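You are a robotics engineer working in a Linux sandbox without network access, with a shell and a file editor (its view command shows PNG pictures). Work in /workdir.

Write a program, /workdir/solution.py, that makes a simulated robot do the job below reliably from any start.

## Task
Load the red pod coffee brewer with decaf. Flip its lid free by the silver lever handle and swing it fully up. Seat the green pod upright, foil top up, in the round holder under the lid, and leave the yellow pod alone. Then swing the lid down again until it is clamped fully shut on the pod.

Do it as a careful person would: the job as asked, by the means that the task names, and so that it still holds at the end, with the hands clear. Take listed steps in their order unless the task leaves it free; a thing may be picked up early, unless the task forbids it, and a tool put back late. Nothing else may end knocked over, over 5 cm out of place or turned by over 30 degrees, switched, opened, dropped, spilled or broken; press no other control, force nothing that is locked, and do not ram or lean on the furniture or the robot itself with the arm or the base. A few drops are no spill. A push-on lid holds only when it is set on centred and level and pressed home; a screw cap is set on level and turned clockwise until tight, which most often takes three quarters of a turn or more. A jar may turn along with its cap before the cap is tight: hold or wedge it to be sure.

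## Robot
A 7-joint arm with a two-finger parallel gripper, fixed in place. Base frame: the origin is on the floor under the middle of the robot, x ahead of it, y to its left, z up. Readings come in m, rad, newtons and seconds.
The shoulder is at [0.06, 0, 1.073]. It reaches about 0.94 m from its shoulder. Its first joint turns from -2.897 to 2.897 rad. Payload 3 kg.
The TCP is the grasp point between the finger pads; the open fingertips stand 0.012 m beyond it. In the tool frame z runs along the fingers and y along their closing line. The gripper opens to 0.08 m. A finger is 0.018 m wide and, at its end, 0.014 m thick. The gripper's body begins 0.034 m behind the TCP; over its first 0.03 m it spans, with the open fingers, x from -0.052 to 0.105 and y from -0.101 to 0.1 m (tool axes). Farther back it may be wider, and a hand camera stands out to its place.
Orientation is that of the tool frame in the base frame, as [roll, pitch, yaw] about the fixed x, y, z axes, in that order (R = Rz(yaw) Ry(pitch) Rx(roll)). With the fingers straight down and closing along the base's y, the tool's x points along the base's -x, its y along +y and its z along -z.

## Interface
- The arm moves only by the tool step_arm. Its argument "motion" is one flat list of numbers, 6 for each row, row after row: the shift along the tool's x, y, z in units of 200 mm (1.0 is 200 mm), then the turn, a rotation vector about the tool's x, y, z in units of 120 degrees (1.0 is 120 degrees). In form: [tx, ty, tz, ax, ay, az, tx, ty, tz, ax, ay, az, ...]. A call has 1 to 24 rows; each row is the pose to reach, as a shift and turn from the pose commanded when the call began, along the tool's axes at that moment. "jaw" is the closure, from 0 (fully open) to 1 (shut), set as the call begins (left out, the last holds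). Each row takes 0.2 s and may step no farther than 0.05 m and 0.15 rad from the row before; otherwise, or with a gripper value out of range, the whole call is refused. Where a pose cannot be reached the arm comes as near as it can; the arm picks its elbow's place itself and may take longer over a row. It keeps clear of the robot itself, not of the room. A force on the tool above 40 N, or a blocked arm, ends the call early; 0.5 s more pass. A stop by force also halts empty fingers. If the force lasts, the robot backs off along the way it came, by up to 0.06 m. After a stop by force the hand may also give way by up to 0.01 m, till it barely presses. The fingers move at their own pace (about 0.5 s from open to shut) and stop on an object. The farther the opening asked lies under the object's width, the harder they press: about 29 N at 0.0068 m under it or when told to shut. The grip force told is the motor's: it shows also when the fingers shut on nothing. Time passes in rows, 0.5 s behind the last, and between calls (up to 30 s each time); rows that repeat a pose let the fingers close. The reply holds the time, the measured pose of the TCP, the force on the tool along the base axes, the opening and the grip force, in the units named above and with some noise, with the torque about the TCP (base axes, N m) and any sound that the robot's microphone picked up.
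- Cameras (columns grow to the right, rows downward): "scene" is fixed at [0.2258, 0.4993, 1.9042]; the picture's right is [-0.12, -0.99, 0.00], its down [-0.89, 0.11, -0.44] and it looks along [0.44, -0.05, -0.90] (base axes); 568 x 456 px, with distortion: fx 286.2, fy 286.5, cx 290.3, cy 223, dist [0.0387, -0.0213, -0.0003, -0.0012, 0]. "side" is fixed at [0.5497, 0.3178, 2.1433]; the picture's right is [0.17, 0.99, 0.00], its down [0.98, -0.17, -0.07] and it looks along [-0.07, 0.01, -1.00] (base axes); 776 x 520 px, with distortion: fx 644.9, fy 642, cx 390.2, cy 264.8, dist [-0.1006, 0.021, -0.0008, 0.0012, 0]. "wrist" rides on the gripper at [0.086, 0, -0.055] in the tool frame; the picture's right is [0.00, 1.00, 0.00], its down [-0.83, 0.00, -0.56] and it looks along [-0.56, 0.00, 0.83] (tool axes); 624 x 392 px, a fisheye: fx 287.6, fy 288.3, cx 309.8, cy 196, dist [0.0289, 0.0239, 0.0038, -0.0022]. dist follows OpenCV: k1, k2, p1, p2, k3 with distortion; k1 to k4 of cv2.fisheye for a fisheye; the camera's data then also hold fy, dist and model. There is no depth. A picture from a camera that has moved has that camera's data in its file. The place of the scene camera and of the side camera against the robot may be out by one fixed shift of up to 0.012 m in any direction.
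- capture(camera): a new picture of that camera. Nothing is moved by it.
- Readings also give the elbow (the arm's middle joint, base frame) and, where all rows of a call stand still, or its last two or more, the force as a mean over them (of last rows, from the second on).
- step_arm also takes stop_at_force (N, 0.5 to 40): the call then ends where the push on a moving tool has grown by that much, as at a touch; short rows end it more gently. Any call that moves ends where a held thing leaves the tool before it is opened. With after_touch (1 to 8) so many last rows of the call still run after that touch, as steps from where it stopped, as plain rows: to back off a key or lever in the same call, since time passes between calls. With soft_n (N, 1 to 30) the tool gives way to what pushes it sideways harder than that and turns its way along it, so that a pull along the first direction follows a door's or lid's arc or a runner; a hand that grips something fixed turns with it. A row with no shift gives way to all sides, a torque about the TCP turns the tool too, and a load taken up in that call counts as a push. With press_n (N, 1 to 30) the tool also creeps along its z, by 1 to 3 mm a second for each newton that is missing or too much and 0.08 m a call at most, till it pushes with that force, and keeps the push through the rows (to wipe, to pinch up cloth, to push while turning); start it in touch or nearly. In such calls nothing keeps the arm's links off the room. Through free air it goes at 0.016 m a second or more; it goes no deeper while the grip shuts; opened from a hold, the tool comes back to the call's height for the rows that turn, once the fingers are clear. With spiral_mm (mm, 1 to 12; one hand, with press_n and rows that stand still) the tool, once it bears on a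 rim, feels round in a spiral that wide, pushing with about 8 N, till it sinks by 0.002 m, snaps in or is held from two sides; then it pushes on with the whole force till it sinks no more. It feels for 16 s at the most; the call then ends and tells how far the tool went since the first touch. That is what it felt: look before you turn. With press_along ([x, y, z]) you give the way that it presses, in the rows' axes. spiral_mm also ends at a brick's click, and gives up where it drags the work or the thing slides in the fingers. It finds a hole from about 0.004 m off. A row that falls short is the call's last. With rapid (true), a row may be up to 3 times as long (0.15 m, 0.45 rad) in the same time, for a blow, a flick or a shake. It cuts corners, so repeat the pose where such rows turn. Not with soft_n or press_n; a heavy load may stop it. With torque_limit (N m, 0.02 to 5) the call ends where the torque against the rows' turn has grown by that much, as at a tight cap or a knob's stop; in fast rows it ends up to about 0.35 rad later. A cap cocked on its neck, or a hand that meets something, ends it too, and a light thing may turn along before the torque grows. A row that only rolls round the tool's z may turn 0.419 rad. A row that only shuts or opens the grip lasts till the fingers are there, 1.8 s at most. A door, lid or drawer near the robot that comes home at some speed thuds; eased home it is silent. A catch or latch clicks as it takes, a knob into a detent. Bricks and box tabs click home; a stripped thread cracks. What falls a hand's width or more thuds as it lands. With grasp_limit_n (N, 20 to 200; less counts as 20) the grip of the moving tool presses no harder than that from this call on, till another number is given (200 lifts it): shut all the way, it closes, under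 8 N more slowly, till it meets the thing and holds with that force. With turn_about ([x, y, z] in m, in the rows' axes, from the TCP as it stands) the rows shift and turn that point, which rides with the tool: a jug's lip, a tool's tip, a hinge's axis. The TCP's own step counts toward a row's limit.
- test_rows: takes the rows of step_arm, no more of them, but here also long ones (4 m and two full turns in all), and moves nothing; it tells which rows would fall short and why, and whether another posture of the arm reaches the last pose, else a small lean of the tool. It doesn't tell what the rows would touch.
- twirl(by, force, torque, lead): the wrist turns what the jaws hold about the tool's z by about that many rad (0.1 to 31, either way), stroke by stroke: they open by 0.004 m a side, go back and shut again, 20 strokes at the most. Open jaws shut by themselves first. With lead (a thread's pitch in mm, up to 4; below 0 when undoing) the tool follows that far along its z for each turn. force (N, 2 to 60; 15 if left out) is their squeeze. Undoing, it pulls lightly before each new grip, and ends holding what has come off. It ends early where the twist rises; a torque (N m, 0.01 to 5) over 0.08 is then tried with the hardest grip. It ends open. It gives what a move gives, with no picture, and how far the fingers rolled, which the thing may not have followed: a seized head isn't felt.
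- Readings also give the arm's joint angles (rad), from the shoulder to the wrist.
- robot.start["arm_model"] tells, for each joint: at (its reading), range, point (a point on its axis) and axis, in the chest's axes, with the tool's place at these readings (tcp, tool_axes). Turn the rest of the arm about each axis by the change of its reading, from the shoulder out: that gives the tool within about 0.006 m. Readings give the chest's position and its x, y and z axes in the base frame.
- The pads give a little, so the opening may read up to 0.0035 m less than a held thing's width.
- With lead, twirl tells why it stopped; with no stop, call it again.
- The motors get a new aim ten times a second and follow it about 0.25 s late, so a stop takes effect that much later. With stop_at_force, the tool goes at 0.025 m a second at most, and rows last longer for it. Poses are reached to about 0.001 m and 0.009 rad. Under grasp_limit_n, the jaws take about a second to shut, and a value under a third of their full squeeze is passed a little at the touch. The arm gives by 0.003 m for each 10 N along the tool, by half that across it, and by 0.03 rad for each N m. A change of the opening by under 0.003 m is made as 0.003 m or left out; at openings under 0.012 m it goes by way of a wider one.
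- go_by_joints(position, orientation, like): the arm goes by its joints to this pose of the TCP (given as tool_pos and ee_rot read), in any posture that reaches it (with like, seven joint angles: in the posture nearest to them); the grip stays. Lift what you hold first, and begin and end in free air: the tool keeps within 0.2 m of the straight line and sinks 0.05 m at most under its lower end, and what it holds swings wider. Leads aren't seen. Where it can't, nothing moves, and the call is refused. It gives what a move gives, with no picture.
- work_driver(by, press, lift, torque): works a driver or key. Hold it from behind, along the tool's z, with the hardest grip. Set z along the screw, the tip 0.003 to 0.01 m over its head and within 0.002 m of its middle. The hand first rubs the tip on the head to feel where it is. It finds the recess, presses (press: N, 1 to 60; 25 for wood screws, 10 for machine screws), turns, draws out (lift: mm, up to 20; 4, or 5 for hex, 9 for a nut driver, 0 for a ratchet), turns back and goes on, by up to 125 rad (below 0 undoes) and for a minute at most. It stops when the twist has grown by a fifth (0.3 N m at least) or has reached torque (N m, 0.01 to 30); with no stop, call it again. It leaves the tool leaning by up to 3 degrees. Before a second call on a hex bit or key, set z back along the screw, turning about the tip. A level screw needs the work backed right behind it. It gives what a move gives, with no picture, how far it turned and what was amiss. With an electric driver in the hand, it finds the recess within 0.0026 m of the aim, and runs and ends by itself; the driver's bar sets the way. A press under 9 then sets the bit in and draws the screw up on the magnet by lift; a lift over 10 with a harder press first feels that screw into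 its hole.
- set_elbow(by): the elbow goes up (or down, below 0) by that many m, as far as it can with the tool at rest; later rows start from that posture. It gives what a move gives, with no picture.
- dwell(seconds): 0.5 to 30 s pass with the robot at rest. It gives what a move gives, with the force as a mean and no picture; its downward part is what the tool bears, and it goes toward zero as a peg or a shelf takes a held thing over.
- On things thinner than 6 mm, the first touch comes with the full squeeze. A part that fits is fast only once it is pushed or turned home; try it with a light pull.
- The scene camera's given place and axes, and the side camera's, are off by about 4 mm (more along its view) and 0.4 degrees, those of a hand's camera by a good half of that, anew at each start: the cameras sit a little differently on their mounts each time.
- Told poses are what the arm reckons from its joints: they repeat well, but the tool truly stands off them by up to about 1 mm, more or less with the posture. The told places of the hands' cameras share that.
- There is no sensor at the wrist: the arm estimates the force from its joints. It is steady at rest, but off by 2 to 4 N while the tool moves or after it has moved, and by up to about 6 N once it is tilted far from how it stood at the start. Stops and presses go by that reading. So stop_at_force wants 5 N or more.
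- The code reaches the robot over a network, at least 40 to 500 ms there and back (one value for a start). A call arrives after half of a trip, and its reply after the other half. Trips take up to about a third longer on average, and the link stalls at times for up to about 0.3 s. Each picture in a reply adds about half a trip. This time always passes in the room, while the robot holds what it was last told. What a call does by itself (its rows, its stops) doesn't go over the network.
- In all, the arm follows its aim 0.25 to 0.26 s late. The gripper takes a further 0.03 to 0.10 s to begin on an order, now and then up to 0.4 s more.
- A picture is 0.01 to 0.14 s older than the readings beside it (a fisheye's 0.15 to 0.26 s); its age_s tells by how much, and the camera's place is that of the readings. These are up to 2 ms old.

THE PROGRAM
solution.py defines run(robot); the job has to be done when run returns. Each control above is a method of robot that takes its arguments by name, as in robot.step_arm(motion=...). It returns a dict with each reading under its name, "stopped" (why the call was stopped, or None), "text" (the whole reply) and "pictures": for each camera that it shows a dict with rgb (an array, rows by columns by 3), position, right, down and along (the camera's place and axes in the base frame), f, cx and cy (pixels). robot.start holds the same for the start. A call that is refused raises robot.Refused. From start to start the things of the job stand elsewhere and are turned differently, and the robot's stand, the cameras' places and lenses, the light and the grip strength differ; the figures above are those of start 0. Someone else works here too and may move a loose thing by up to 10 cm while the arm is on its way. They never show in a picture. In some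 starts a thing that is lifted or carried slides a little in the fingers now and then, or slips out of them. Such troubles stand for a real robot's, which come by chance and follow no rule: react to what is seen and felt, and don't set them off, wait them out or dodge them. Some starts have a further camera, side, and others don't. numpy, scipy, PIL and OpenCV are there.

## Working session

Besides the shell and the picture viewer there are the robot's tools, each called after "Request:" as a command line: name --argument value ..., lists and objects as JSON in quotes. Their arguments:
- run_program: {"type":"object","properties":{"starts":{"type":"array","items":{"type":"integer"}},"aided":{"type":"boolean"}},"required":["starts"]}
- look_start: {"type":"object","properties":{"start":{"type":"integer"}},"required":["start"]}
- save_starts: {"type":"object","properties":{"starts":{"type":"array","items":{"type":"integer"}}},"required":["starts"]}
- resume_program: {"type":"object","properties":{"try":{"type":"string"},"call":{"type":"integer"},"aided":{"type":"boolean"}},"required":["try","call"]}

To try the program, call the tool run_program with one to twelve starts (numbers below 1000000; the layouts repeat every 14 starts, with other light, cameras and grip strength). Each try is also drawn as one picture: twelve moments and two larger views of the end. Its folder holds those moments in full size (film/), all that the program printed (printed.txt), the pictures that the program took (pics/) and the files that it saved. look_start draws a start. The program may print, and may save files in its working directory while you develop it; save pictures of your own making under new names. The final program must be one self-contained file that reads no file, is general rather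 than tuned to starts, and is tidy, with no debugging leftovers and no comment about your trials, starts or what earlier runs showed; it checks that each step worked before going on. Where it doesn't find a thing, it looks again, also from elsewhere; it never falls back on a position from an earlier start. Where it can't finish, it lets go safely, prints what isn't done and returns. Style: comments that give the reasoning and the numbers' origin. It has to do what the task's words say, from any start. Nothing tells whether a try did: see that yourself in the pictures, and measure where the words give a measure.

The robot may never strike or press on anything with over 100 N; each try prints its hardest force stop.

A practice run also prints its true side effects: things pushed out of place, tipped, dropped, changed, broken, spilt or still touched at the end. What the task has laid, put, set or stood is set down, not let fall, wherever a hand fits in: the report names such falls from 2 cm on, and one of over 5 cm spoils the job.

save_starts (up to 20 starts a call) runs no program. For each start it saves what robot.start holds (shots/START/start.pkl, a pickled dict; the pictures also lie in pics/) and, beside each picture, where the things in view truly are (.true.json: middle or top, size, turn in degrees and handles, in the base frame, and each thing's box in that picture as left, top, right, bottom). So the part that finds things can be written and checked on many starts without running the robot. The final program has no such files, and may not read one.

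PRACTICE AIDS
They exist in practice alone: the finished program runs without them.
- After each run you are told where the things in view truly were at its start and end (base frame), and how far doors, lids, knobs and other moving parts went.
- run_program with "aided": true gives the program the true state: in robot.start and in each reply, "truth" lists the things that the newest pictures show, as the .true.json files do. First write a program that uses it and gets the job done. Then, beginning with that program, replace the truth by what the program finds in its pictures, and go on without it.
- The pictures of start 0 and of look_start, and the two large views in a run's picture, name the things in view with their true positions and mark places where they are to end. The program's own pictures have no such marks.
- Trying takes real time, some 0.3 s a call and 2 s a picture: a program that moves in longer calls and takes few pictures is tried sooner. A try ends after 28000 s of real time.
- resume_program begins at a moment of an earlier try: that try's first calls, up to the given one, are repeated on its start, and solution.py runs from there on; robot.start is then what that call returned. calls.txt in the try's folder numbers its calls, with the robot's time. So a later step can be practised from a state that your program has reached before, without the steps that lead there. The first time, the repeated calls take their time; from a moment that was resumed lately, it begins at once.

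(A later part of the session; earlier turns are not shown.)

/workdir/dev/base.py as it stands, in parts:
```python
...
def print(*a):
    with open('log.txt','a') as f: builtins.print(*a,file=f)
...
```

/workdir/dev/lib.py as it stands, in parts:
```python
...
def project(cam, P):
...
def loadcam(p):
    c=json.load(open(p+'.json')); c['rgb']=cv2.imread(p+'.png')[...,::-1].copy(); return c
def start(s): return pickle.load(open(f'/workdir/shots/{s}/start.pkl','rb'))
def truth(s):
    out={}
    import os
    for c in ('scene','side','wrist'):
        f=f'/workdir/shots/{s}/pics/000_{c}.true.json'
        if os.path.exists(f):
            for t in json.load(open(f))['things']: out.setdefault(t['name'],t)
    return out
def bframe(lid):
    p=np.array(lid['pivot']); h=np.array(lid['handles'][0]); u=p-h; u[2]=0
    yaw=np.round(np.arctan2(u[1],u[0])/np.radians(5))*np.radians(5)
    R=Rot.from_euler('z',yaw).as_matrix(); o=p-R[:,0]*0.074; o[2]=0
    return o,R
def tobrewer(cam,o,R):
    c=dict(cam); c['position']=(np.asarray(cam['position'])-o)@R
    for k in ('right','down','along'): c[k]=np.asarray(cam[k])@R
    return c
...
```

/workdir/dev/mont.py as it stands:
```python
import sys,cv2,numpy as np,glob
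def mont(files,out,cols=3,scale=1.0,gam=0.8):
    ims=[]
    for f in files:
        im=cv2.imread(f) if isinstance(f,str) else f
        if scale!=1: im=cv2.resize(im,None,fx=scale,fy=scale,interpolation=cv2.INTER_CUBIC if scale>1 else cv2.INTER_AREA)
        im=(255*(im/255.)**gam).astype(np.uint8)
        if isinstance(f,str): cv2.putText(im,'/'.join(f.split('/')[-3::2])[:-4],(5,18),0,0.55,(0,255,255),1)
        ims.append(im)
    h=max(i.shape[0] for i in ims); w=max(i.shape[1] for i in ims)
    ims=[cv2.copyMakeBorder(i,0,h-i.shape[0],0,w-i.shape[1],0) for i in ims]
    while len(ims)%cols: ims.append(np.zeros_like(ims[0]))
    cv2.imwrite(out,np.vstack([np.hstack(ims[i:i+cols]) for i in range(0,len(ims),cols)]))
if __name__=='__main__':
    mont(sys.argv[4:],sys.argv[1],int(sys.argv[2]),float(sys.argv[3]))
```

View /tmp/a.png

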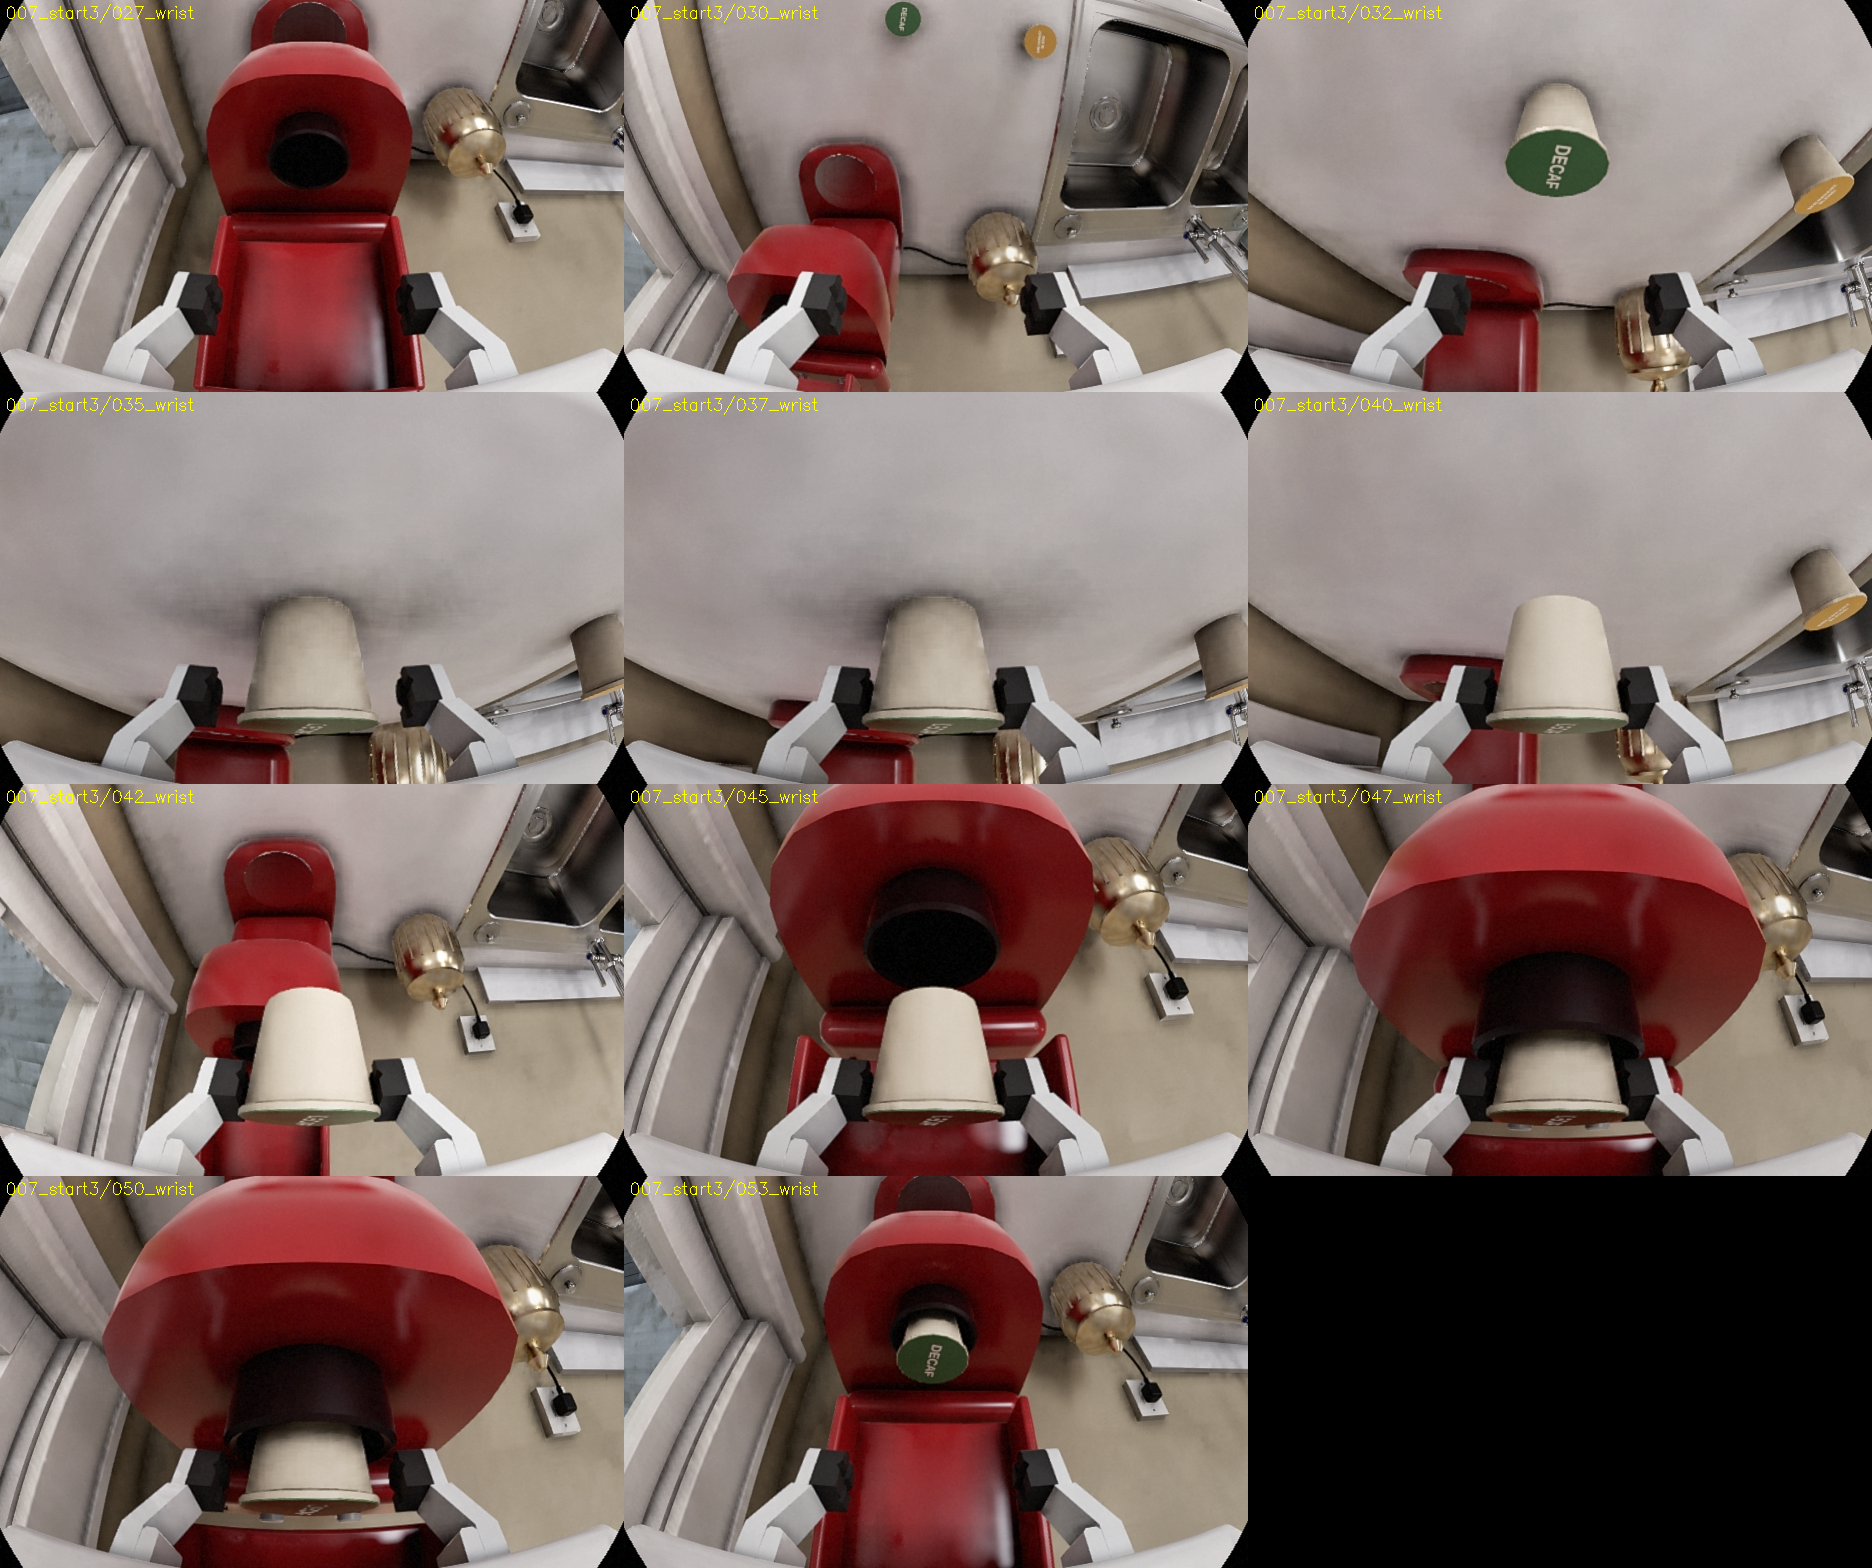

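Request:
run_program --starts '[5,6,8,9,10,11,12,13,15,18]' --aided true

```text
start 5: the program ran to its end; ended at 65 s after 42 calls; force stops 0; side effects: none; picture: runs/008_start5/film.png
truly, at the start (base frame, m): brewer lid middle [0.709, -0.175, 1.213], turned to -0.0 degrees (shut 0.0, open 95.0); decaf pod middle [0.641, 0.152, 0.92], turned -45.0 degrees
truly, at the end (base frame, m): brewer lid middle [0.783, -0.175, 1.307], turned to 94.3 degrees (shut 0.0, open 95.0); decaf pod middle [0.718, -0.174, 1.201], turned -30.0 degrees; brewer pod holder top [0.716, -0.175, 1.179], turned -90.0 degrees; small cup button middle [0.848, -0.145, 1.214], slid to -0.0 (shut 0.0, open 0.004); large cup button middle [0.848, -0.205, 1.214], slid to -0.0 (shut 0.0, open 0.004); pod coffee brewer middle [0.809, -0.175, 1.055], turned -90.0 degrees; back window middle [0.455, -0.448, 1.315], slid to 0.0 (shut 0.0, open 0.36); brewer water tank middle [0.941, -0.175, 1.032], turned -90.0 degrees; sugar jar lid middle [0.845, 0.1, 1.055], turned -180.0 degrees; back window lock middle [0.446, -0.447, 1.573], turned to 0.0 degrees (shut 0.0, open 100.0)
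truly, parts that move: brewer lid turns from 0 (shut) to 95 (open) degrees: -0 at the start, -0 to 95 on the way, 94.3 at the end; back window slides from 0 (shut) to 360 (open) mm: 0 at the start, 0 to 0 on the way, 0 at the end; back window lock turns from 0 (shut) to 100 (open) degrees: 0 at the start, 0 to 0 on the way, 0 at the end; small cup button slides from 0 (shut) to 4 (open) mm: -0 at the start, -0 to -0 on the way, -0 at the end; large cup button slides from 0 (shut) to 4 (open) mm: -0 at the start, -0 to -0 on the way, -0 at the end

start 6: the program ran to its end; ended at 71 s after 47 calls; force stops 0; side effects: none; picture: runs/008_start6/film.png
truly, at the start (base frame, m): brewer lid middle [0.625, 0.378, 1.213], turned to -0.0 degrees (shut 0.0, open 95.0); decaf pod middle [0.439, 0.476, 0.92], turned 115.0 degrees; back window lock middle [0.631, -0.001, 1.573], turned to 0.0 degrees (shut 0.0, open 100.0); back window middle [0.638, 0.005, 1.315], slid to 0.0 (shut 0.0, open 0.36)
truly, at the end (base frame, m): brewer lid middle [0.677, 0.43, 1.307], turned to 94.2 degrees (shut 0.0, open 95.0); decaf pod middle [0.63, 0.382, 1.201], turned 104.0 degrees; brewer pod holder top [0.63, 0.382, 1.179], turned -45.0 degrees; large cup button middle [0.745, 0.455, 1.214], slid to -0.0 (shut 0.0, open 0.004); small cup button middle [0.702, 0.497, 1.214], slid to -0.0 (shut 0.0, open 0.004); pod coffee brewer middle [0.696, 0.448, 1.055], turned -45.0 degrees; back window middle [0.638, 0.005, 1.315], slid to 0.0 (shut 0.0, open 0.36); brewer water tank middle [0.789, 0.541, 1.032], turned -45.0 degrees; sugar jar lid middle [0.527, 0.668, 1.055], turned -135.0 degrees; back window lock middle [0.631, -0.001, 1.573], turned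 to 0.0 degrees (shut 0.0, open 100.0)
truly, parts that move: brewer lid turns from 0 (shut) to 95 (open) degrees: -0 at the start, -0 to 95 on the way, 94.2 at the end; back window lock turns from 0 (shut) to 100 (open) degrees: 0 at the start, 0 to 0 on the way, 0 at the end; back window slides from 0 (shut) to 360 (open) mm: 0 at the start, 0 to 0 on the way, 0 at the end; small cup button slides from 0 (shut) to 4 (open) mm: -0 at the start, -0 to -0 on the way, -0 at the end; large cup button slides from 0 (shut) to 4 (open) mm: -0 at the start, -0 to -0 on the way, -0 at the end

start 8: the program ran to its end; ended at 74 s after 42 calls; force stops 0; side effects: none; picture: runs/008_start8/film.png
truly, at the start (base frame, m): brewer lid middle [0.59, 0.413, 1.213], turned to -0.0 degrees (shut 0.0, open 95.0); decaf pod middle [0.305, 0.436, 0.92], turned 4.0 degrees; brewer pod holder top [0.595, 0.418, 1.179], turned -45.0 degrees
truly, at the end (base frame, m): brewer lid middle [0.641, 0.465, 1.307], turned to 94.0 degrees (shut 0.0, open 95.0); decaf pod middle [0.595, 0.418, 1.201], turned 4.0 degrees; brewer pod holder top [0.595, 0.418, 1.179], turned -45.0 degrees; large cup button middle [0.709, 0.49, 1.214], slid to -0.0 (shut 0.0, open 0.004); small cup button middle [0.667, 0.532, 1.214], slid to -0.0 (shut 0.0, open 0.004); pod coffee brewer middle [0.66, 0.484, 1.055], turned -45.0 degrees; back window middle [0.603, 0.04, 1.315], slid to 0.0 (shut 0.0, open 0.36); brewer water tank middle [0.754, 0.577, 1.032], turned -45.0 degrees; sugar jar lid middle [0.491, 0.704, 1.055], turned -135.0 degrees
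truly, parts that move: brewer lid turns from 0 (shut) to 95 (open) degrees: -0 at the start, -0 to 94.9 on the way, 94 at the end; back window slides from 0 (shut) to 360 (open) mm: 0 at the start, 0 to 0 on the way, 0 at the end; small cup button slides from 0 (shut) to 4 (open) mm: -0 at the start, -0 to -0 on the way, -0 at the end; large cup button slides from 0 (shut) to 4 (open) mm: -0 at the start, -0 to -0 on the way, -0 at the end

start 9: the program ran to its end; ended at 66 s after 42 calls; force stops 0; side effects: none; picture: runs/008_start9/film.png
truly, at the start (base frame, m): brewer lid middle [0.59, 0.343, 1.213], turned to -0.0 degrees (shut 0.0, open 95.0); decaf pod middle [0.426, 0.344, 0.92], turned 21.0 degrees
truly, at the end (base frame, m): brewer lid middle [0.642, 0.395, 1.307], turned to 95.0 degrees (shut 0.0, open 95.0); decaf pod middle [0.594, 0.346, 1.201], turned 21.0 degrees; brewer pod holder top [0.595, 0.347, 1.179], turned -45.0 degrees; small cup button middle [0.667, 0.462, 1.214], slid to -0.0 (shut 0.0, open 0.004); large cup button middle [0.709, 0.419, 1.214], slid to -0.0 (shut 0.0, open 0.004); pod coffee brewer middle [0.66, 0.413, 1.055], turned -45.0 degrees; back window middle [0.603, -0.03, 1.315], slid to 0.0 (shut 0.0, open 0.36); brewer water tank middle [0.754, 0.506, 1.032], turned -45.0 degrees; sugar jar lid middle [0.491, 0.633, 1.055], turned -135.0 degrees
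truly, parts that move: brewer lid turns from 0 (shut) to 95 (open) degrees: -0 at the start, -0 to 95 on the way, 95 at the end; back window slides from 0 (shut) to 360 (open) mm: 0 at the start, 0 to 0 on the way, 0 at the end; small cup button slides from 0 (shut) to 4 (open) mm: -0 at the start, -0 to -0 on the way, -0 at the end; large cup button slides from 0 (shut) to 4 (open) mm: -0 at the start, -0 to -0 on the way, -0 at the end

start 10: the program ran to its end; ended at 77 s after 42 calls; force stops 0; side effects: none; picture: runs/008_start10/film.png
truly, at the start (base frame, m): brewer lid middle [0.625, 0.307, 1.213], turned to -0.0 degrees (shut 0.0, open 95.0); decaf pod middle [0.29, 0.281, 0.92], turned 134.0 degrees; back window lock middle [0.631, -0.072, 1.573], turned to 0.0 degrees (shut 0.0, open 100.0); back window middle [0.638, -0.066, 1.315], slid to 0.0 (shut 0.0, open 0.36)
truly, at the end (base frame, m): brewer lid middle [0.676, 0.358, 1.307], turned to 93.6 degrees (shut 0.0, open 95.0); decaf pod middle [0.629, 0.312, 1.201], turned 105.0 degrees; brewer pod holder top [0.63, 0.312, 1.179], turned -45.0 degrees; large cup button middle [0.745, 0.384, 1.214], slid to -0.0 (shut 0.0, open 0.004); small cup button middle [0.702, 0.426, 1.214], slid to -0.0 (shut 0.0, open 0.004); pod coffee brewer middle [0.696, 0.377, 1.055], turned -45.0 degrees; back window middle [0.638, -0.066, 1.315], slid to 0.0 (shut 0.0, open 0.36); brewer water tank middle [0.789, 0.471, 1.032], turned -45.0 degrees; sugar jar lid middle [0.527, 0.598, 1.055], turned -135.0 degrees; back window lock middle [0.631, -0.072, 1.573], turned to 0.0 degrees (shut 0.0, open 100.0)
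truly, parts that move: brewer lid turns from 0 (shut) to 95 (open) degrees: -0 at the start, -0 to 94.8 on the way, 93.6 at the end; back window lock turns from 0 (shut) to 100 (open) degrees: 0 at the start, 0 to 0 on the way, 0 at the end; back window slides from 0 (shut) to 360 (open) mm: 0 at the start, 0 to 0 on the way, 0 at the end; small cup button slides from 0 (shut) to 4 (open) mm: -0 at the start, -0 to -0 on the way, -0 at the end; large cup button slides from 0 (shut) to 4 (open) mm: -0 at the start, -0 to -0 on the way, -0 at the end

start 11: the program ran to its end; ended at 62 s after 42 calls; force stops 0; side effects: none; picture: runs/008_start11/film.png
truly, at the start (base frame, m): brewer lid middle [0.661, 0.413, 1.213], turned to -0.0 degrees (shut 0.0, open 95.0); decaf pod middle [0.434, 0.472, 0.92], turned -84.0 degrees
truly, at the end (base frame, m): brewer lid middle [0.712, 0.464, 1.307], turned to 93.6 degrees (shut 0.0, open 95.0); decaf pod middle [0.666, 0.418, 1.201], turned -84.0 degrees; brewer pod holder top [0.665, 0.418, 1.179], turned -45.0 degrees; large cup button middle [0.78, 0.49, 1.214], slid to -0.0 (shut 0.0, open 0.004); small cup button middle [0.738, 0.532, 1.214], slid to -0.0 (shut 0.0, open 0.004); pod coffee brewer middle [0.731, 0.484, 1.055], turned -45.0 degrees; back window middle [0.674, 0.04, 1.315], slid to 0.0 (shut 0.0, open 0.36); brewer water tank middle [0.824, 0.577, 1.032], turned -45.0 degrees; sugar jar lid middle [0.562, 0.704, 1.055], turned -135.0 degrees; back window lock middle [0.666, 0.034, 1.573], turned to 0.0 degrees (shut 0.0, open 100.0)
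truly, parts that move: brewer lid turns from 0 (shut) to 95 (open) degrees: -0 at the start, -0 to 94.9 on the way, 93.6 at the end; back window slides from 0 (shut) to 360 (open) mm: 0 at the start, 0 to 0 on the way, 0 at the end; back window lock turns from 0 (shut) to 100 (open) degrees: 0 at the start, 0 to 0 on the way, 0 at the end; small cup button slides from 0 (shut) to 4 (open) mm: -0 at the start, -0 to -0 on the way, -0 at the end; large cup button slides from 0 (shut) to 4 (open) mm: -0 at the start, -0 to -0 on the way, -0 at the end

start 12: the program ran to its end; ended at 78 s after 42 calls; force stops 0; side effects: none; picture: runs/008_start12/film.png
truly, at the start (base frame, m): brewer lid middle [0.625, 0.378, 1.213], turned to -0.0 degrees (shut 0.0, open 95.0); decaf pod middle [0.419, 0.421, 0.92], turned -42.0 degrees; brewer pod holder top [0.63, 0.383, 1.179], turned -45.0 degrees; back window lock middle [0.631, -0.001, 1.573], turned to 0.0 degrees (shut 0.0, open 100.0); back window middle [0.638, 0.005, 1.315], slid to 0.0 (shut 0.0, open 0.36)
truly, at the end (base frame, m): brewer lid middle [0.676, 0.429, 1.307], turned to 93.5 degrees (shut 0.0, open 95.0); decaf pod middle [0.629, 0.383, 1.201], turned -42.0 degrees; brewer pod holder top [0.63, 0.383, 1.179], turned -45.0 degrees; small cup button middle [0.702, 0.497, 1.214], slid to -0.0 (shut 0.0, open 0.004); pod coffee brewer middle [0.696, 0.448, 1.055], turned -45.0 degrees; back window middle [0.638, 0.005, 1.315], slid to 0.0 (shut 0.0, open 0.36); brewer water tank middle [0.789, 0.541, 1.032], turned -45.0 degrees; sugar jar lid middle [0.527, 0.668, 1.055], turned -135.0 degrees; back window lock middle [0.631, -0.001, 1.573], turned to 0.0 degrees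 (shut 0.0, open 100.0)
truly, parts that move: brewer lid turns from 0 (shut) to 95 (open) degrees: -0 at the start, -0 to 94.8 on the way, 93.5 at the end; back window lock turns from 0 (shut) to 100 (open) degrees: 0 at the start, 0 to 0 on the way, 0 at the end; back window slides from 0 (shut) to 360 (open) mm: 0 at the start, 0 to 0 on the way, 0 at the end; small cup button slides from 0 (shut) to 4 (open) mm: -0 at the start, -0 to -0 on the way, -0 at the end; large cup button slides from 0 (shut) to 4 (open) mm: -0 at the start, -0 to -0 on the way, -0 at the end

start 13: the program ran to its end; ended at 70 s after 42 calls; force stops 0; side effects: none; picture: runs/008_start13/film.png
truly, at the start (base frame, m): brewer lid middle [0.225, 0.659, 1.213], turned to -0.0 degrees (shut 0.0, open 95.0); decaf pod middle [0.055, 0.437, 0.92], turned 166.0 degrees; brewer pod holder top [0.225, 0.666, 1.179], turned 0.0 degrees; back window lock middle [0.497, 0.395, 1.573], turned to 0.0 degrees (shut 0.0, open 100.0); back window middle [0.498, 0.405, 1.315], slid to 0.0 (shut 0.0, open 0.36)
truly, at the end (base frame, m): brewer lid middle [0.225, 0.732, 1.307], turned to 93.9 degrees (shut 0.0, open 95.0); decaf pod middle [0.225, 0.667, 1.201], turned 166.0 degrees; brewer pod holder top [0.225, 0.666, 1.179], turned 0.0 degrees; small cup button middle [0.195, 0.798, 1.214], slid to -0.0 (shut 0.0, open 0.004); large cup button middle [0.255, 0.798, 1.214], slid to -0.0 (shut 0.0, open 0.004); pod coffee brewer middle [0.225, 0.759, 1.055], turned 0.0 degrees; back window middle [0.498, 0.405, 1.315], slid to 0.0 (shut 0.0, open 0.36); brewer water tank middle [0.225, 0.891, 1.032], turned 0.0 degrees; sugar jar lid middle [-0.05, 0.795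, 1.055], turned -90.0 degrees; back window lock middle [0.497, 0.395, 1.573], turned to 0.0 degrees (shut 0.0, open 100.0)
truly, parts that move: brewer lid turns from 0 (shut) to 95 (open) degrees: -0 at the start, -0 to 95 on the way, 93.9 at the end; back window lock turns from 0 (shut) to 100 (open) degrees: 0 at the start, 0 to 0 on the way, 0 at the end; back window slides from 0 (shut) to 360 (open) mm: 0 at the start, 0 to 0 on the way, 0 at the end; small cup button slides from 0 (shut) to 4 (open) mm: -0 at the start, -0 to -0 on the way, -0 at the end; large cup button slides from 0 (shut) to 4 (open) mm: -0 at the start, -0 to -0 on the way, -0 at the end

start 15: the program ran to its end; ended at 70 s after 42 calls; force stops 0; side effects: none; picture: runs/008_start15/film.png
truly, at the start (base frame, m): brewer lid middle [0.696, 0.378, 1.213], turned to -0.0 degrees (shut 0.0, open 95.0); decaf pod middle [0.383, 0.288, 0.92], turned 47.0 degrees; brewer pod holder top [0.701, 0.383, 1.179], turned -45.0 degrees
truly, at the end (base frame, m): brewer lid middle [0.746, 0.428, 1.307], turned to 92.6 degrees (shut 0.0, open 95.0); decaf pod middle [0.701, 0.382, 1.201], turned 47.0 degrees; brewer pod holder top [0.701, 0.383, 1.179], turned -45.0 degrees; large cup button middle [0.815, 0.455, 1.214], slid to -0.0 (shut 0.0, open 0.004); small cup button middle [0.773, 0.497, 1.214], slid to -0.0 (shut 0.0, open 0.004); pod coffee brewer middle [0.766, 0.448, 1.055], turned -45.0 degrees; back window middle [0.709, 0.005, 1.315], slid to 0.0 (shut 0.0, open 0.36); brewer water tank middle [0.86, 0.541, 1.032], turned -45.0 degrees; sugar jar lid middle [0.598, 0.668, 1.055], turned -135.0 degrees; back window lock middle [0.702, -0.001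, 1.573], turned to 0.0 degrees (shut 0.0, open 100.0)
truly, parts that move: brewer lid turns from 0 (shut) to 95 (open) degrees: -0 at the start, -0 to 94.8 on the way, 92.6 at the end; back window slides from 0 (shut) to 360 (open) mm: 0 at the start, 0 to 0 on the way, 0 at the end; back window lock turns from 0 (shut) to 100 (open) degrees: 0 at the start, 0 to 0 on the way, 0 at the end; small cup button slides from 0 (shut) to 4 (open) mm: -0 at the start, -0 to -0 on the way, -0 at the end; large cup button slides from 0 (shut) to 4 (open) mm: -0 at the start, -0 to -0 on the way, -0 at the end; corner drawer slides from 0 (shut) to 368 (open) mm: 0 at the start, 0 to 0 on the way, 0 at the end

start 18: the program ran to its end; ended at 64 s after 42 calls; force stops 0; side effects: none; picture: runs/008_start18/film.png
truly, at the start (base frame, m): brewer lid middle [0.625, 0.378, 1.213], turned to -0.0 degrees (shut 0.0, open 95.0); decaf pod middle [0.348, 0.286, 0.92], turned -97.0 degrees; brewer pod holder top [0.63, 0.383, 1.179], turned -45.0 degrees
truly, at the end (base frame, m): brewer lid middle [0.677, 0.429, 1.307], turned to 93.9 degrees (shut 0.0, open 95.0); decaf pod middle [0.629, 0.384, 1.201], turned -97.0 degrees; brewer pod holder top [0.63, 0.383, 1.179], turned -45.0 degrees; small cup button middle [0.702, 0.497, 1.214], slid to -0.0 (shut 0.0, open 0.004); large cup button middle [0.744, 0.455, 1.214], slid to -0.0 (shut 0.0, open 0.004); pod coffee brewer middle [0.696, 0.448, 1.055], turned -45.0 degrees; back window middle [0.638, 0.005, 1.315], slid to 0.0 (shut 0.0, open 0.36); brewer water tank middle [0.789, 0.542, 1.032], turned -45.0 degrees; sugar jar lid middle [0.527, 0.668, 1.055], turned -135.0 degrees
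truly, parts that move: brewer lid turns from 0 (shut) to 95 (open) degrees: -0 at the start, -0 to 95 on the way, 93.9 at the end; back window slides from 0 (shut) to 360 (open) mm: 0 at the start, 0 to 0 on the way, 0 at the end; small cup button slides from 0 (shut) to 4 (open) mm: -0 at the start, -0 to -0 on the way, -0 at the end; large cup button slides from 0 (shut) to 4 (open) mm: -0 at the start, -0 to -0 on the way, -0 at the end; corner drawer slides from 0 (shut) to 368 (open) mm: 0 at the start, 0 to 0 on the way, 0 at the end
```

```bash
cd /workdir; for s in 5 6 8 9 10 11 12 13 15 18; do echo "== $s"; grep -E "^POD|SLIP|MOVED" runs/008_start$s/log.txt | sed 's/POD //; s/\[[^]]*\] rel/rel/; s/  */ /g; s/t=[0-9.]* //' | tr '\n' '|'; echo; done
```

```text
== 5
rel [ 96. 177. -360.] tilt 0 w 0.068|rel [ 0. -1. -84.] tilt 0 w 0.068|rel [ 1. 0. -15.] tilt 0 w 0.068|rel [ 0. 1. -15.] tilt 1 w 0.046|rel [ 1. 1. -15.] tilt 1 w 0.046|rel [ 1. 1. -14.] tilt 1 w 0.046|rel [ 1. 1. -15.] tilt 1 w 0.046|rel [ 2. 1. -15.] tilt 0 w 0.046|rel [ 2. 1. -16.] tilt 0 w 0.0619|rel [ 42. 1. -119.] tilt 0 w 0.0619|
== 6
rel [ 101. 51. -360.] tilt 0 w 0.0678|rel [-75. -8. -84.] tilt 0 w 0.0678|MOVED|rel [ 5. 43. -360.] tilt 0 w 0.0678|rel [ -0. -1. -85.] tilt 0 w 0.0678|rel [ 0. 0. -14.] tilt 0 w 0.0678|rel [ 0. -1. -14.] tilt 0 w 0.0462|rel [ 0. 0. -14.] tilt 1 w 0.0462|rel [ -0. -1. -14.] tilt 0 w 0.0462|rel [ -0. -1. -14.] tilt 1 w 0.0462|rel [ -0. -1. -14.] tilt 1 w 0.0462|rel [ -0. -1. -15.] tilt 0 w 0.0622|rel [ 39. -1. -119.] tilt 0 w 0.0622|
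== 8
rel [ -22. 68. -360.] tilt 0 w 0.068|rel [ 1. -0. -85.] tilt 0 w 0.068|rel [ 0. -0. -15.] tilt 0 w 0.068|rel [ 0. -0. -14.] tilt 0 w 0.0464|rel [ -0. -0. -15.] tilt 0 w 0.0464|rel [ 1. 0. -14.] tilt 0 w 0.0464|rel [ 0. -0. -14.] tilt 0 w 0.0464|rel [ 0. 0. -14.] tilt 0 w 0.0464|rel [ 0. 0. -15.] tilt 0 w 0.0623|rel [ 41. -0. -119.] tilt 0 w 0.0623|
== 9
rel [ 48. -34. -360.] tilt 0 w 0.0682|rel [ 0. 2. -85.] tilt 0 w 0.0682|rel [ -0. -1. -14.] tilt 0 w 0.0682|rel [ -1. 0. -13.] tilt 0 w 0.0461|rel [ -0. -0. -13.] tilt 0 w 0.0461|rel [ -1. -1. -13.] tilt 0 w 0.0461|rel [ -1. 0. -13.] tilt 1 w 0.0461|rel [ -1. 1. -14.] tilt 0 w 0.0461|rel [ -2. -0. -15.] tilt 0 w 0.0621|rel [ 39. -1. -119.] tilt 0 w 0.0621|
== 10
rel [ -92. 67. -360.] tilt 0 w 0.0683|rel [ 1. 1. -85.] tilt 0 w 0.0683|rel [ -1. -0. -15.] tilt 0 w 0.0683|rel [ -0. 0. -14.] tilt 0 w 0.0458|rel [ -1. -1. -15.] tilt 1 w 0.0458|rel [ -1. 0. -15.] tilt 1 w 0.0458|rel [ -1. 0. -14.] tilt 1 w 0.0458|rel [ -0. 1. -14.] tilt 1 w 0.0458|rel [ -0. 1. -15.] tilt 0 w 0.0619|rel [ 41. 2. -118.] tilt 0 w 0.0619|
== 11
rel [ 44. 52. -360.] tilt 0 w 0.0676|rel [ 1. 1. -84.] tilt 0 w 0.0676|rel [ -0. 0. -14.] tilt 0 w 0.0676|rel [ -0. -1. -14.] tilt 0 w 0.0463|rel [ 0. -1. -14.] tilt 0 w 0.0463|rel [ 0. -1. -14.] tilt 0 w 0.0463|rel [ 0. -1. -14.] tilt 0 w 0.0463|rel [ -0. -1. -14.] tilt 0 w 0.0463|rel [ 0. -0. -15.] tilt 0 w 0.0623|rel [ 40. 0. -118.] tilt 0 w 0.0623|
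== 12
rel [ 48. 26. -362.] tilt 0 w 0.0681|rel [ 0. -0. -84.] tilt 0 w 0.0681|rel [ -0. 0. -14.] tilt 0 w 0.0681|rel [ -0. 0. -13.] tilt 0 w 0.0461|rel [ -1. 0. -13.] tilt 0 w 0.0461|rel [ 0. 0. -13.] tilt 0 w 0.0461|rel [ 0. 1. -14.] tilt 0 w 0.0461|rel [ 0. 1. -13.] tilt 1 w 0.0461|rel [ 0. 1. -15.] tilt 0 w 0.0621|rel [ 39. 0. -120.] tilt 0 w 0.0621|
== 13
rel [ -58. 21. -360.] tilt 0 w 0.0683|rel [ -2. -1. -84.] tilt 0 w 0.0683|rel [ 0. -0. -14.] tilt 0 w 0.0683|rel [ 0. 0. -13.] tilt 0 w 0.0462|rel [ 0. 0. -13.] tilt 0 w 0.0462|rel [ 0. 1. -15.] tilt 1 w 0.0462|rel [ 0. 1. -14.] tilt 0 w 0.0462|rel [ 1. -0. -14.] tilt 0 w 0.0462|rel [ 1. -0. -15.] tilt 0 w 0.0621|rel [ 41. -1. -119.] tilt 0 w 0.0621|
== 15
rel [-121. 8. -361.] tilt 0 w 0.0682|rel [ -0. 1. -84.] tilt 0 w 0.0682|rel [ 0. 0. -14.] tilt 0 w 0.0682|rel [ -1. -1. -13.] tilt 1 w 0.0461|rel [ -0. -1. -14.] tilt 0 w 0.0461|rel [ -1. -0. -14.] tilt 1 w 0.0461|rel [ 0. -0. -14.] tilt 0 w 0.0461|rel [ -0. -1. -15.] tilt 0 w 0.0461|rel [ -0. -1. -16.] tilt 0 w 0.0621|rel [ 40. -0. -119.] tilt 0 w 0.0621|
== 18
rel [ -98. -19. -360.] tilt 0 w 0.0678|rel [ 0. 0. -85.] tilt 0 w 0.0678|rel [ 0. 0. -14.] tilt 0 w 0.0678|rel [ 0. 0. -13.] tilt 0 w 0.0462|rel [ 0. -0. -15.] tilt 1 w 0.0462|rel [ -0. -0. -14.] tilt 0 w 0.0462|rel [ 1. 0. -14.] tilt 0 w 0.0462|rel [ -0. -0. -14.] tilt 0 w 0.0462|rel [ 0. 1. -15.] tilt 0 w 0.0622|rel [ 40. 1. -119.] tilt 0 w 0.0622|
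```

```bash
cd /workdir; cat > dev/data.py <<'E'
import sys,glob,os,re; sys.path.insert(0,'/workdir/dev')
from lib import *
np.set_printoptions(precision=4,suppress=True,linewidth=200)
def runs(pref=('007','008')):
    out=[]
    for d in sorted(glob.glob('/workdir/runs/*')):
        b=os.path.basename(d)
        if b[:3] in pref: out.append((d,int(b.split('start')[1])))
    return out
def wr(d): return sorted(f[:-4] for f in glob.glob(d+'/pics/*_wrist.png'))
def frame(s): return bframe(truth(s%14)['brewer lid'])
E
cat > dev/t2.py <<'E'
from data import *
from mont import mont
for s in range(34):
    st=start(s); c=st['pictures']['wrist']; R=Rot.from_euler('xyz',st['ee_rot']).as_matrix()
    if s<34: print(s,((np.array(c['position'])-st['tool_pos'])@R).round(4),(np.array(c['along'])@R).round(3),c['f'],c['rgb'].shape,c['model'],list(st['pictures']))
ims=[]
for d,s in runs(('006',)):
    o,R=frame(s)
    for f in wr(d)[1:5]:
        c=tobrewer(loadcam(f),o,R); p=project(c,[0.132,0,1.214]); k=3
        im=cv2.warpAffine(c['rgb'][...,::-1],np.array([[k,0,150-k*p[0]],[0,k,150-k*p[1]]]),(300,300),flags=cv2.INTER_CUBIC)
        for v in (-.03,.03):
            q=(project(c,[0.132,v,1.214])-p)*k+150; cv2.circle(im,tuple(q.astype(int)),2,(0,255,0),-1)
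        ims.append(im)
mont(ims[:24],'/tmp/a.png',6)
E
cd dev; python t2.py | awk 'NR%3==1'
```

```text
0 [ 0.0848  0.0003 -0.0531] [-0.563  0.001  0.826] 287.6 (392, 624, 3) fisheye ['scene', 'wrist', 'side']
3 [ 0.0853 -0.     -0.0534] [-0.562 -0.     0.827] 287.6 (392, 624, 3) fisheye ['scene', 'wrist', 'side']
6 [ 0.0861 -0.0004 -0.0536] [-0.562  0.001  0.827] 287.6 (392, 624, 3) fisheye ['scene', 'wrist', 'side']
9 [ 0.0853 -0.0003 -0.0534] [-0.563 -0.002  0.827] 287.6 (392, 624, 3) fisheye ['scene', 'wrist', 'side']
12 [ 0.0852  0.0008 -0.0537] [-0.561 -0.002  0.828] 287.6 (392, 624, 3) fisheye ['scene', 'wrist', 'side']
15 [ 0.0853  0.0009 -0.053 ] [-0.563 -0.001  0.826] 287.6 (392, 624, 3) fisheye ['scene', 'wrist', 'side']
18 [ 0.0854 -0.0006 -0.0534] [-0.562 -0.003  0.827] 287.6 (392, 624, 3) fisheye ['scene', 'wrist', 'side']
21 [ 0.0861  0.0004 -0.0538] [-0.562  0.     0.827] 287.6 (392, 624, 3) fisheye ['scene', 'wrist', 'side']
24 [ 0.0864 -0.0004 -0.0533] [-0.564  0.001  0.826] 287.6 (392, 624, 3) fisheye ['scene', 'wrist', 'side']
27 [ 0.0858 -0.0005 -0.0532] [-0.562  0.001  0.827] 287.6 (392, 624, 3) fisheye ['scene', 'wrist', 'side']
30 [ 0.0853 -0.0006 -0.0529] [-0.563  0.003  0.826] 287.6 (392, 624, 3) fisheye ['scene', 'wrist', 'side']
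33 [ 0.0852  0.0004 -0.0533] [-0.562  0.001  0.827] 287.6 (392, 624, 3) fisheye ['scene', 'wrist', 'side']
```

View /tmp/a.png

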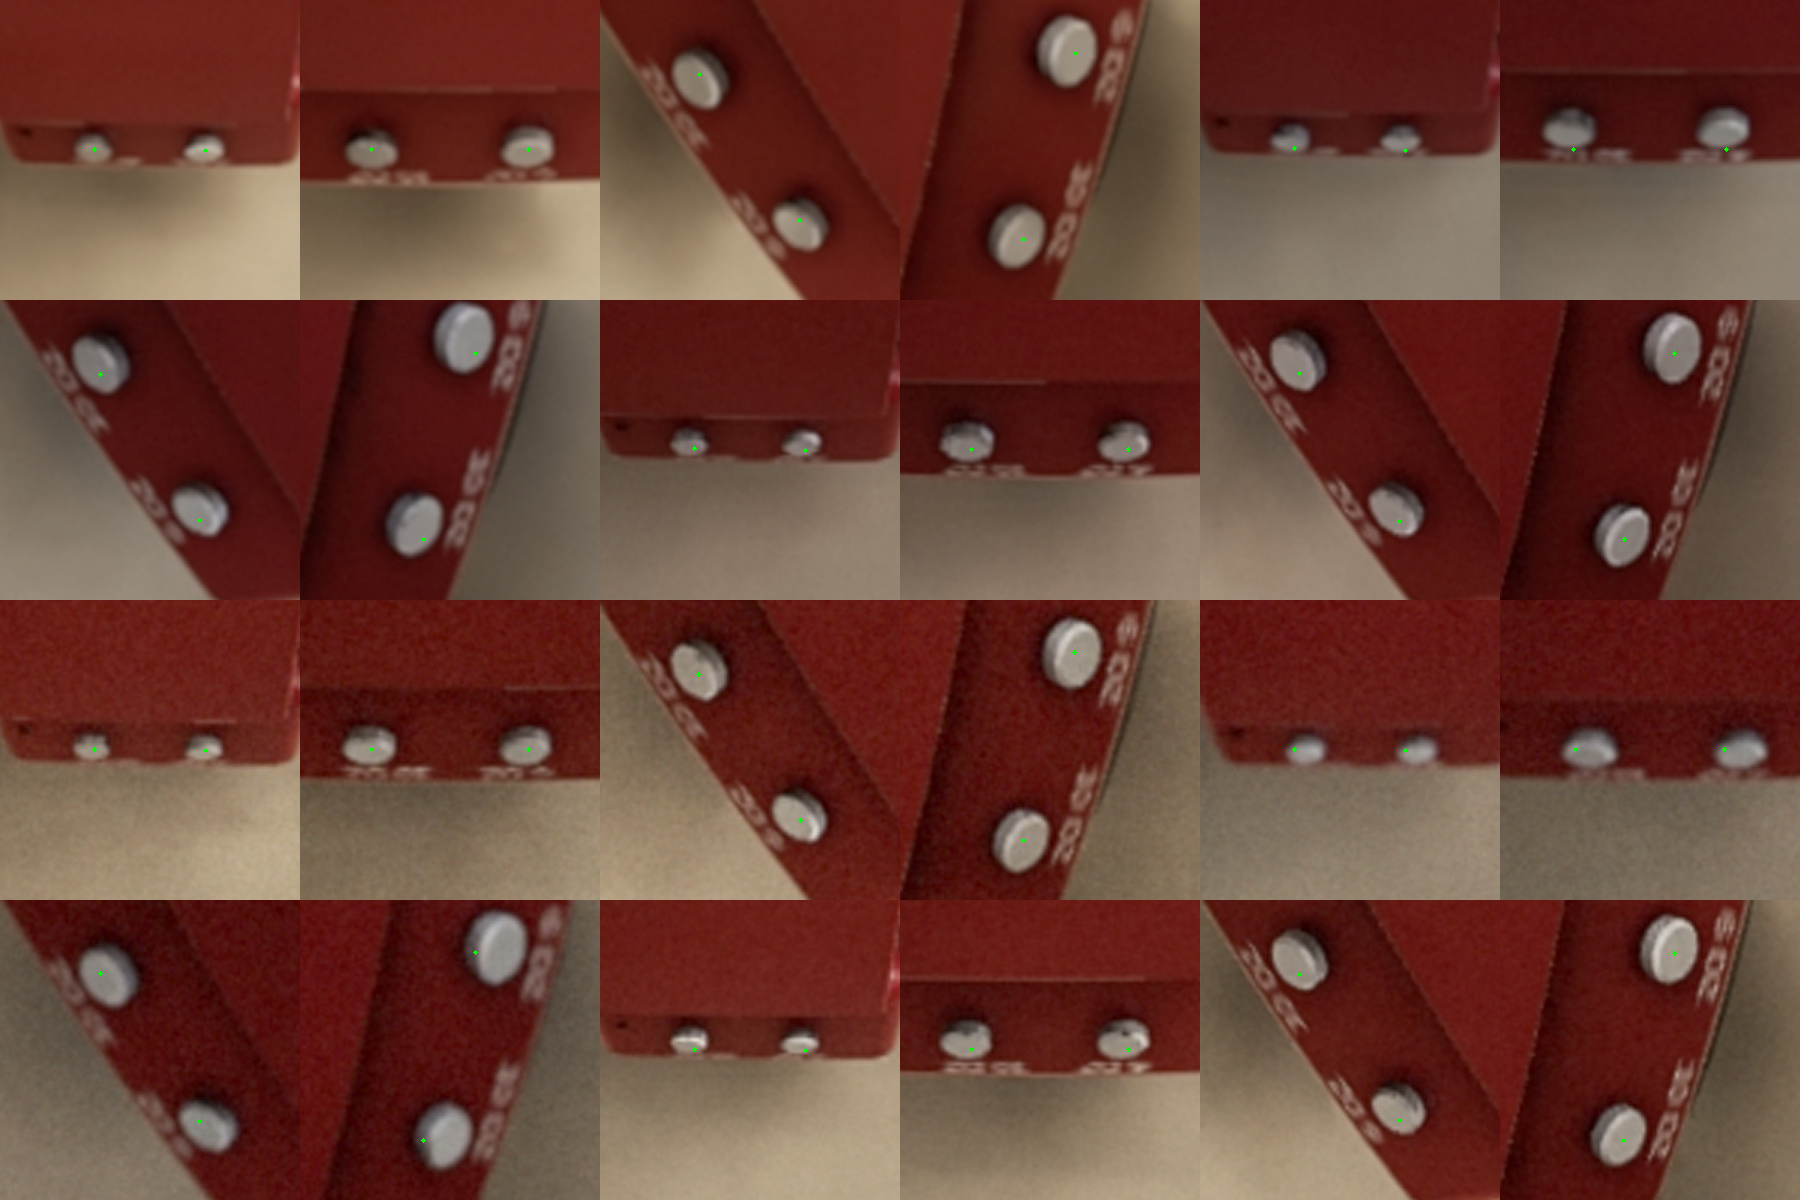

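```bash
cd /workdir/dev; cat > t3.py <<'E'
from data import *
from scipy.optimize import least_squares
def redness(rgb):
    f=cv2.GaussianBlur(rgb.astype(np.float32),(0,0),0.8); return (f[...,0]+f[...,2]-2*f[...,1])/(f.sum(2)+20)
def buttons(c):
    a=redness(c['rgb']); m=cv2.morphologyEx((a<0.15).astype(np.uint8),cv2.MORPH_OPEN,cv2.getStructuringElement(cv2.MORPH_ELLIPSE,(5,5)))
    n,l,st,ce=cv2.connectedComponentsWithStats(m); out=[]
    for v in (-.03,.03):
        p=project(c,[0.132,v,1.214]); i=np.argmin(np.linalg.norm(ce-p,axis=1)+1e3*(st[:,4]>900)); out.append(ce[i])
    return np.array(out)
def fix(c,e):
    c=dict(c); A=np.array([c['right'],c['down'],c['along']]); c['position']=c['position']+e[:3]@A
    c['right'],c['down'],c['along']=Rot.from_rotvec(e[3:]).as_matrix().T@A; return c
D=[]
for d,s in runs(('006',)):
    o,R=frame(s); cs=[tobrewer(loadcam(f),o,R) for f in wr(d)[1:5]]; D.append((s,cs,[buttons(c) for c in cs]))
for use in ((0,1,2,3),(1,2,3),(1,3),(0,1,3)):
  for cal in (1,0.01):
    E=[]
    for s,cs,bs in D:
        def res(x):
            P=np.array([[0.132,-.03,1.214],[0.132,.03,1.214]])@Rot.from_euler('z',x[3]).as_matrix().T+x[:3]
            return np.r_[np.ravel([project(fix(cs[i],x[4:]),P)-bs[i] for i in use])/0.5,x[4:7]/0.002/cal,x[7:]/0.004/cal]
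        r=least_squares(res,np.zeros(10),x_scale=0.001); E.append(np.r_[r.x[:3]*1000,np.degrees(r.x[3]),np.sqrt(np.mean(r.fun[:-6]**2))*0.5])
        if len(use)==4 and cal==1: print(s,E[-1].round(2),(r.x[4:7]*1000).round(1),np.degrees(r.x[7:]).round(2))
    print(use,cal,'mean',np.mean(E,0).round(2),'sd',np.std(E,0).round(2))
E
python t3.py
```

```text
10 [-84.68  32.41 160.8  -28.35  39.77] [ 18.8   8.1 -80.2] [-32.61  -8.48   8.69]
11 [-81.45 -35.49  94.17  -6.23  34.59] [ 23.7  33.6 -61.6] [-20.44 -13.3    1.4 ]
12 [-127.58   -6.42  187.72   -4.34   39.59] [  9.7  23.1 -80.9] [-33.15  -6.03   7.63]
13 [-124.93   -7.25  178.01   -4.66   39.56] [ 10.   16.3 -73.5] [-33.02  -6.24   8.1 ]
15 [  48.65 -140.57  -29.81   26.1    33.11] [ 77.6   0.9 -41.7] [-16.39 -15.04  -3.24]
18 [-129.97   -8.55  193.51   -3.65   39.61] [  8.3  26.7 -86.4] [-32.9   -5.73   7.55]
21 [-125.99   -7.61  185.77   -3.99   39.79] [ 11.2  19.4 -81.2] [-33.15  -6.17   7.52]
3 [15.75 -8.71 -0.76  5.03 18.88] [ 34.3 -68.7 -14.2] [-15.97  -4.72   0.67]
5 [ 93.4    1.71 -71.21  -0.19  21.62] [ -3.2 -90.4 -28.6] [-12.75  -0.99   2.08]
6 [-129.47   -6.16  187.85   -4.44   39.75] [  9.8  23.5 -79.9] [-33.05  -5.95   8.39]
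8 [-127.55   -7.34  190.75   -2.89   39.77] [  5.9  23.  -81.8] [-33.43  -5.15   7.78]
9 [-102.6    45.93  175.77  -25.81   42.07] [  1.   -7.2 -82.3] [-35.82  -2.15  11.08]
(0, 1, 2, 3) 1 mean [-73.04 -12.34 121.05  -4.45  35.68] sd [76.02 43.54 94.12 13.15  7.31]
(0, 1, 2, 3) 0.01 mean [ 243.5   -26.36 -345.31   -1.58   49.89] sd [314.19  76.35 362.85   2.5   10.89]
(1, 2, 3) 1 mean [-74.96 -18.57 112.84   4.8   31.34] sd [81.23 30.08 98.37 10.01 11.73]
(1, 2, 3) 0.01 mean [ 1631.14  -419.53 -1951.66    -2.3     51.87] sd [4988.69 1336.01 5753.24    2.58   21.11]
(1, 3) 1 mean [-98.97 -66.46  27.13   1.67   9.46] sd [78.26 55.23 57.79  5.83  2.87]
(1, 3) 0.01 mean [ 6575.33 -2388.28 -8086.56    -8.4     54.7 ] sd [20375.01  7628.24 24544.55    10.44    21.75]
(0, 1, 3) 1 mean [ 2650.94  -318.98 -2950.45    -3.08    17.51] sd [7535.2   669.14 8179.44    4.97    2.35]
(0, 1, 3) 0.01 mean [ 356.98  -60.25 -518.13   -4.84   50.7 ] sd [512.33 132.7  556.5    1.76   9.82]
```

```bash
cd /workdir/dev; cat > t4.py <<'E'
from data import *
from mont import mont
def redness(rgb):
    f=cv2.GaussianBlur(rgb.astype(np.float32),(0,0),0.8); return (f[...,0]+f[...,2]-2*f[...,1])/(f.sum(2)+20)
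ims=[]
for d,s in runs(('006',))[:4]:
    o,R=frame(s)
    for f in wr(d)[1:5]:
        c=tobrewer(loadcam(f),o,R); p=project(c,[0.132,0,1.214]); k=2
        a=redness(c['rgb']); g=cv2.GaussianBlur(c['rgb'].astype(np.float32),(0,0),0.8)
        for m in (np.clip(a*400+50,0,255),np.clip((g[...,1]+10)/(g[...,0]+10)*255,0,255)):
            ims.append(cv2.cvtColor(cv2.warpAffine(m.astype(np.uint8),np.array([[k,0,100-k*p[0]],[0,k,100-k*p[1]]]),(200,200),flags=cv2.INTER_CUBIC),8))
        q=project(c,[0.132,.03,1.214]).astype(int); p=p.astype(int); print(c['rgb'][p[1],p[0]],a[p[1],p[0]].round(2),c['rgb'][q[1],q[0]],a[q[1],q[0]].round(2))
mont(ims,'/tmp/a.png',8,gam=1)
E
python t4.py
```

```text
[82 27 18] 0.31 [170 160 145] -0.01
[77 19 12] 0.39 [134 121 105] -0.01
[73 16 10] 0.42 [126 112  97] -0.0
[74 14 10] 0.47 [140 126 109] -0.01
[58 16 12] 0.35 [113 102  96] 0.02
[54 10  8] 0.45 [83 65 62] 0.06
[59 10  9] 0.49 [119 116 111] -0.01
[63 11 10] 0.5 [120 118 116] 0.0
[62 16 11] 0.37 [115 102  94] 0.02
[58 10  8] 0.46 [116 105  99] 0.01
[63 10  7] 0.49 [123 111 103] 0.01
[58  7  6] 0.53 [111 100  94] 0.01
[85 26 18] 0.34 [147 137 123] -0.01
[70 14  8] 0.46 [131 123 110] -0.01
[71 15  7] 0.44 [143 132 117] -0.01
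[75 17  9] 0.45 [141 129 115] -0.01
```

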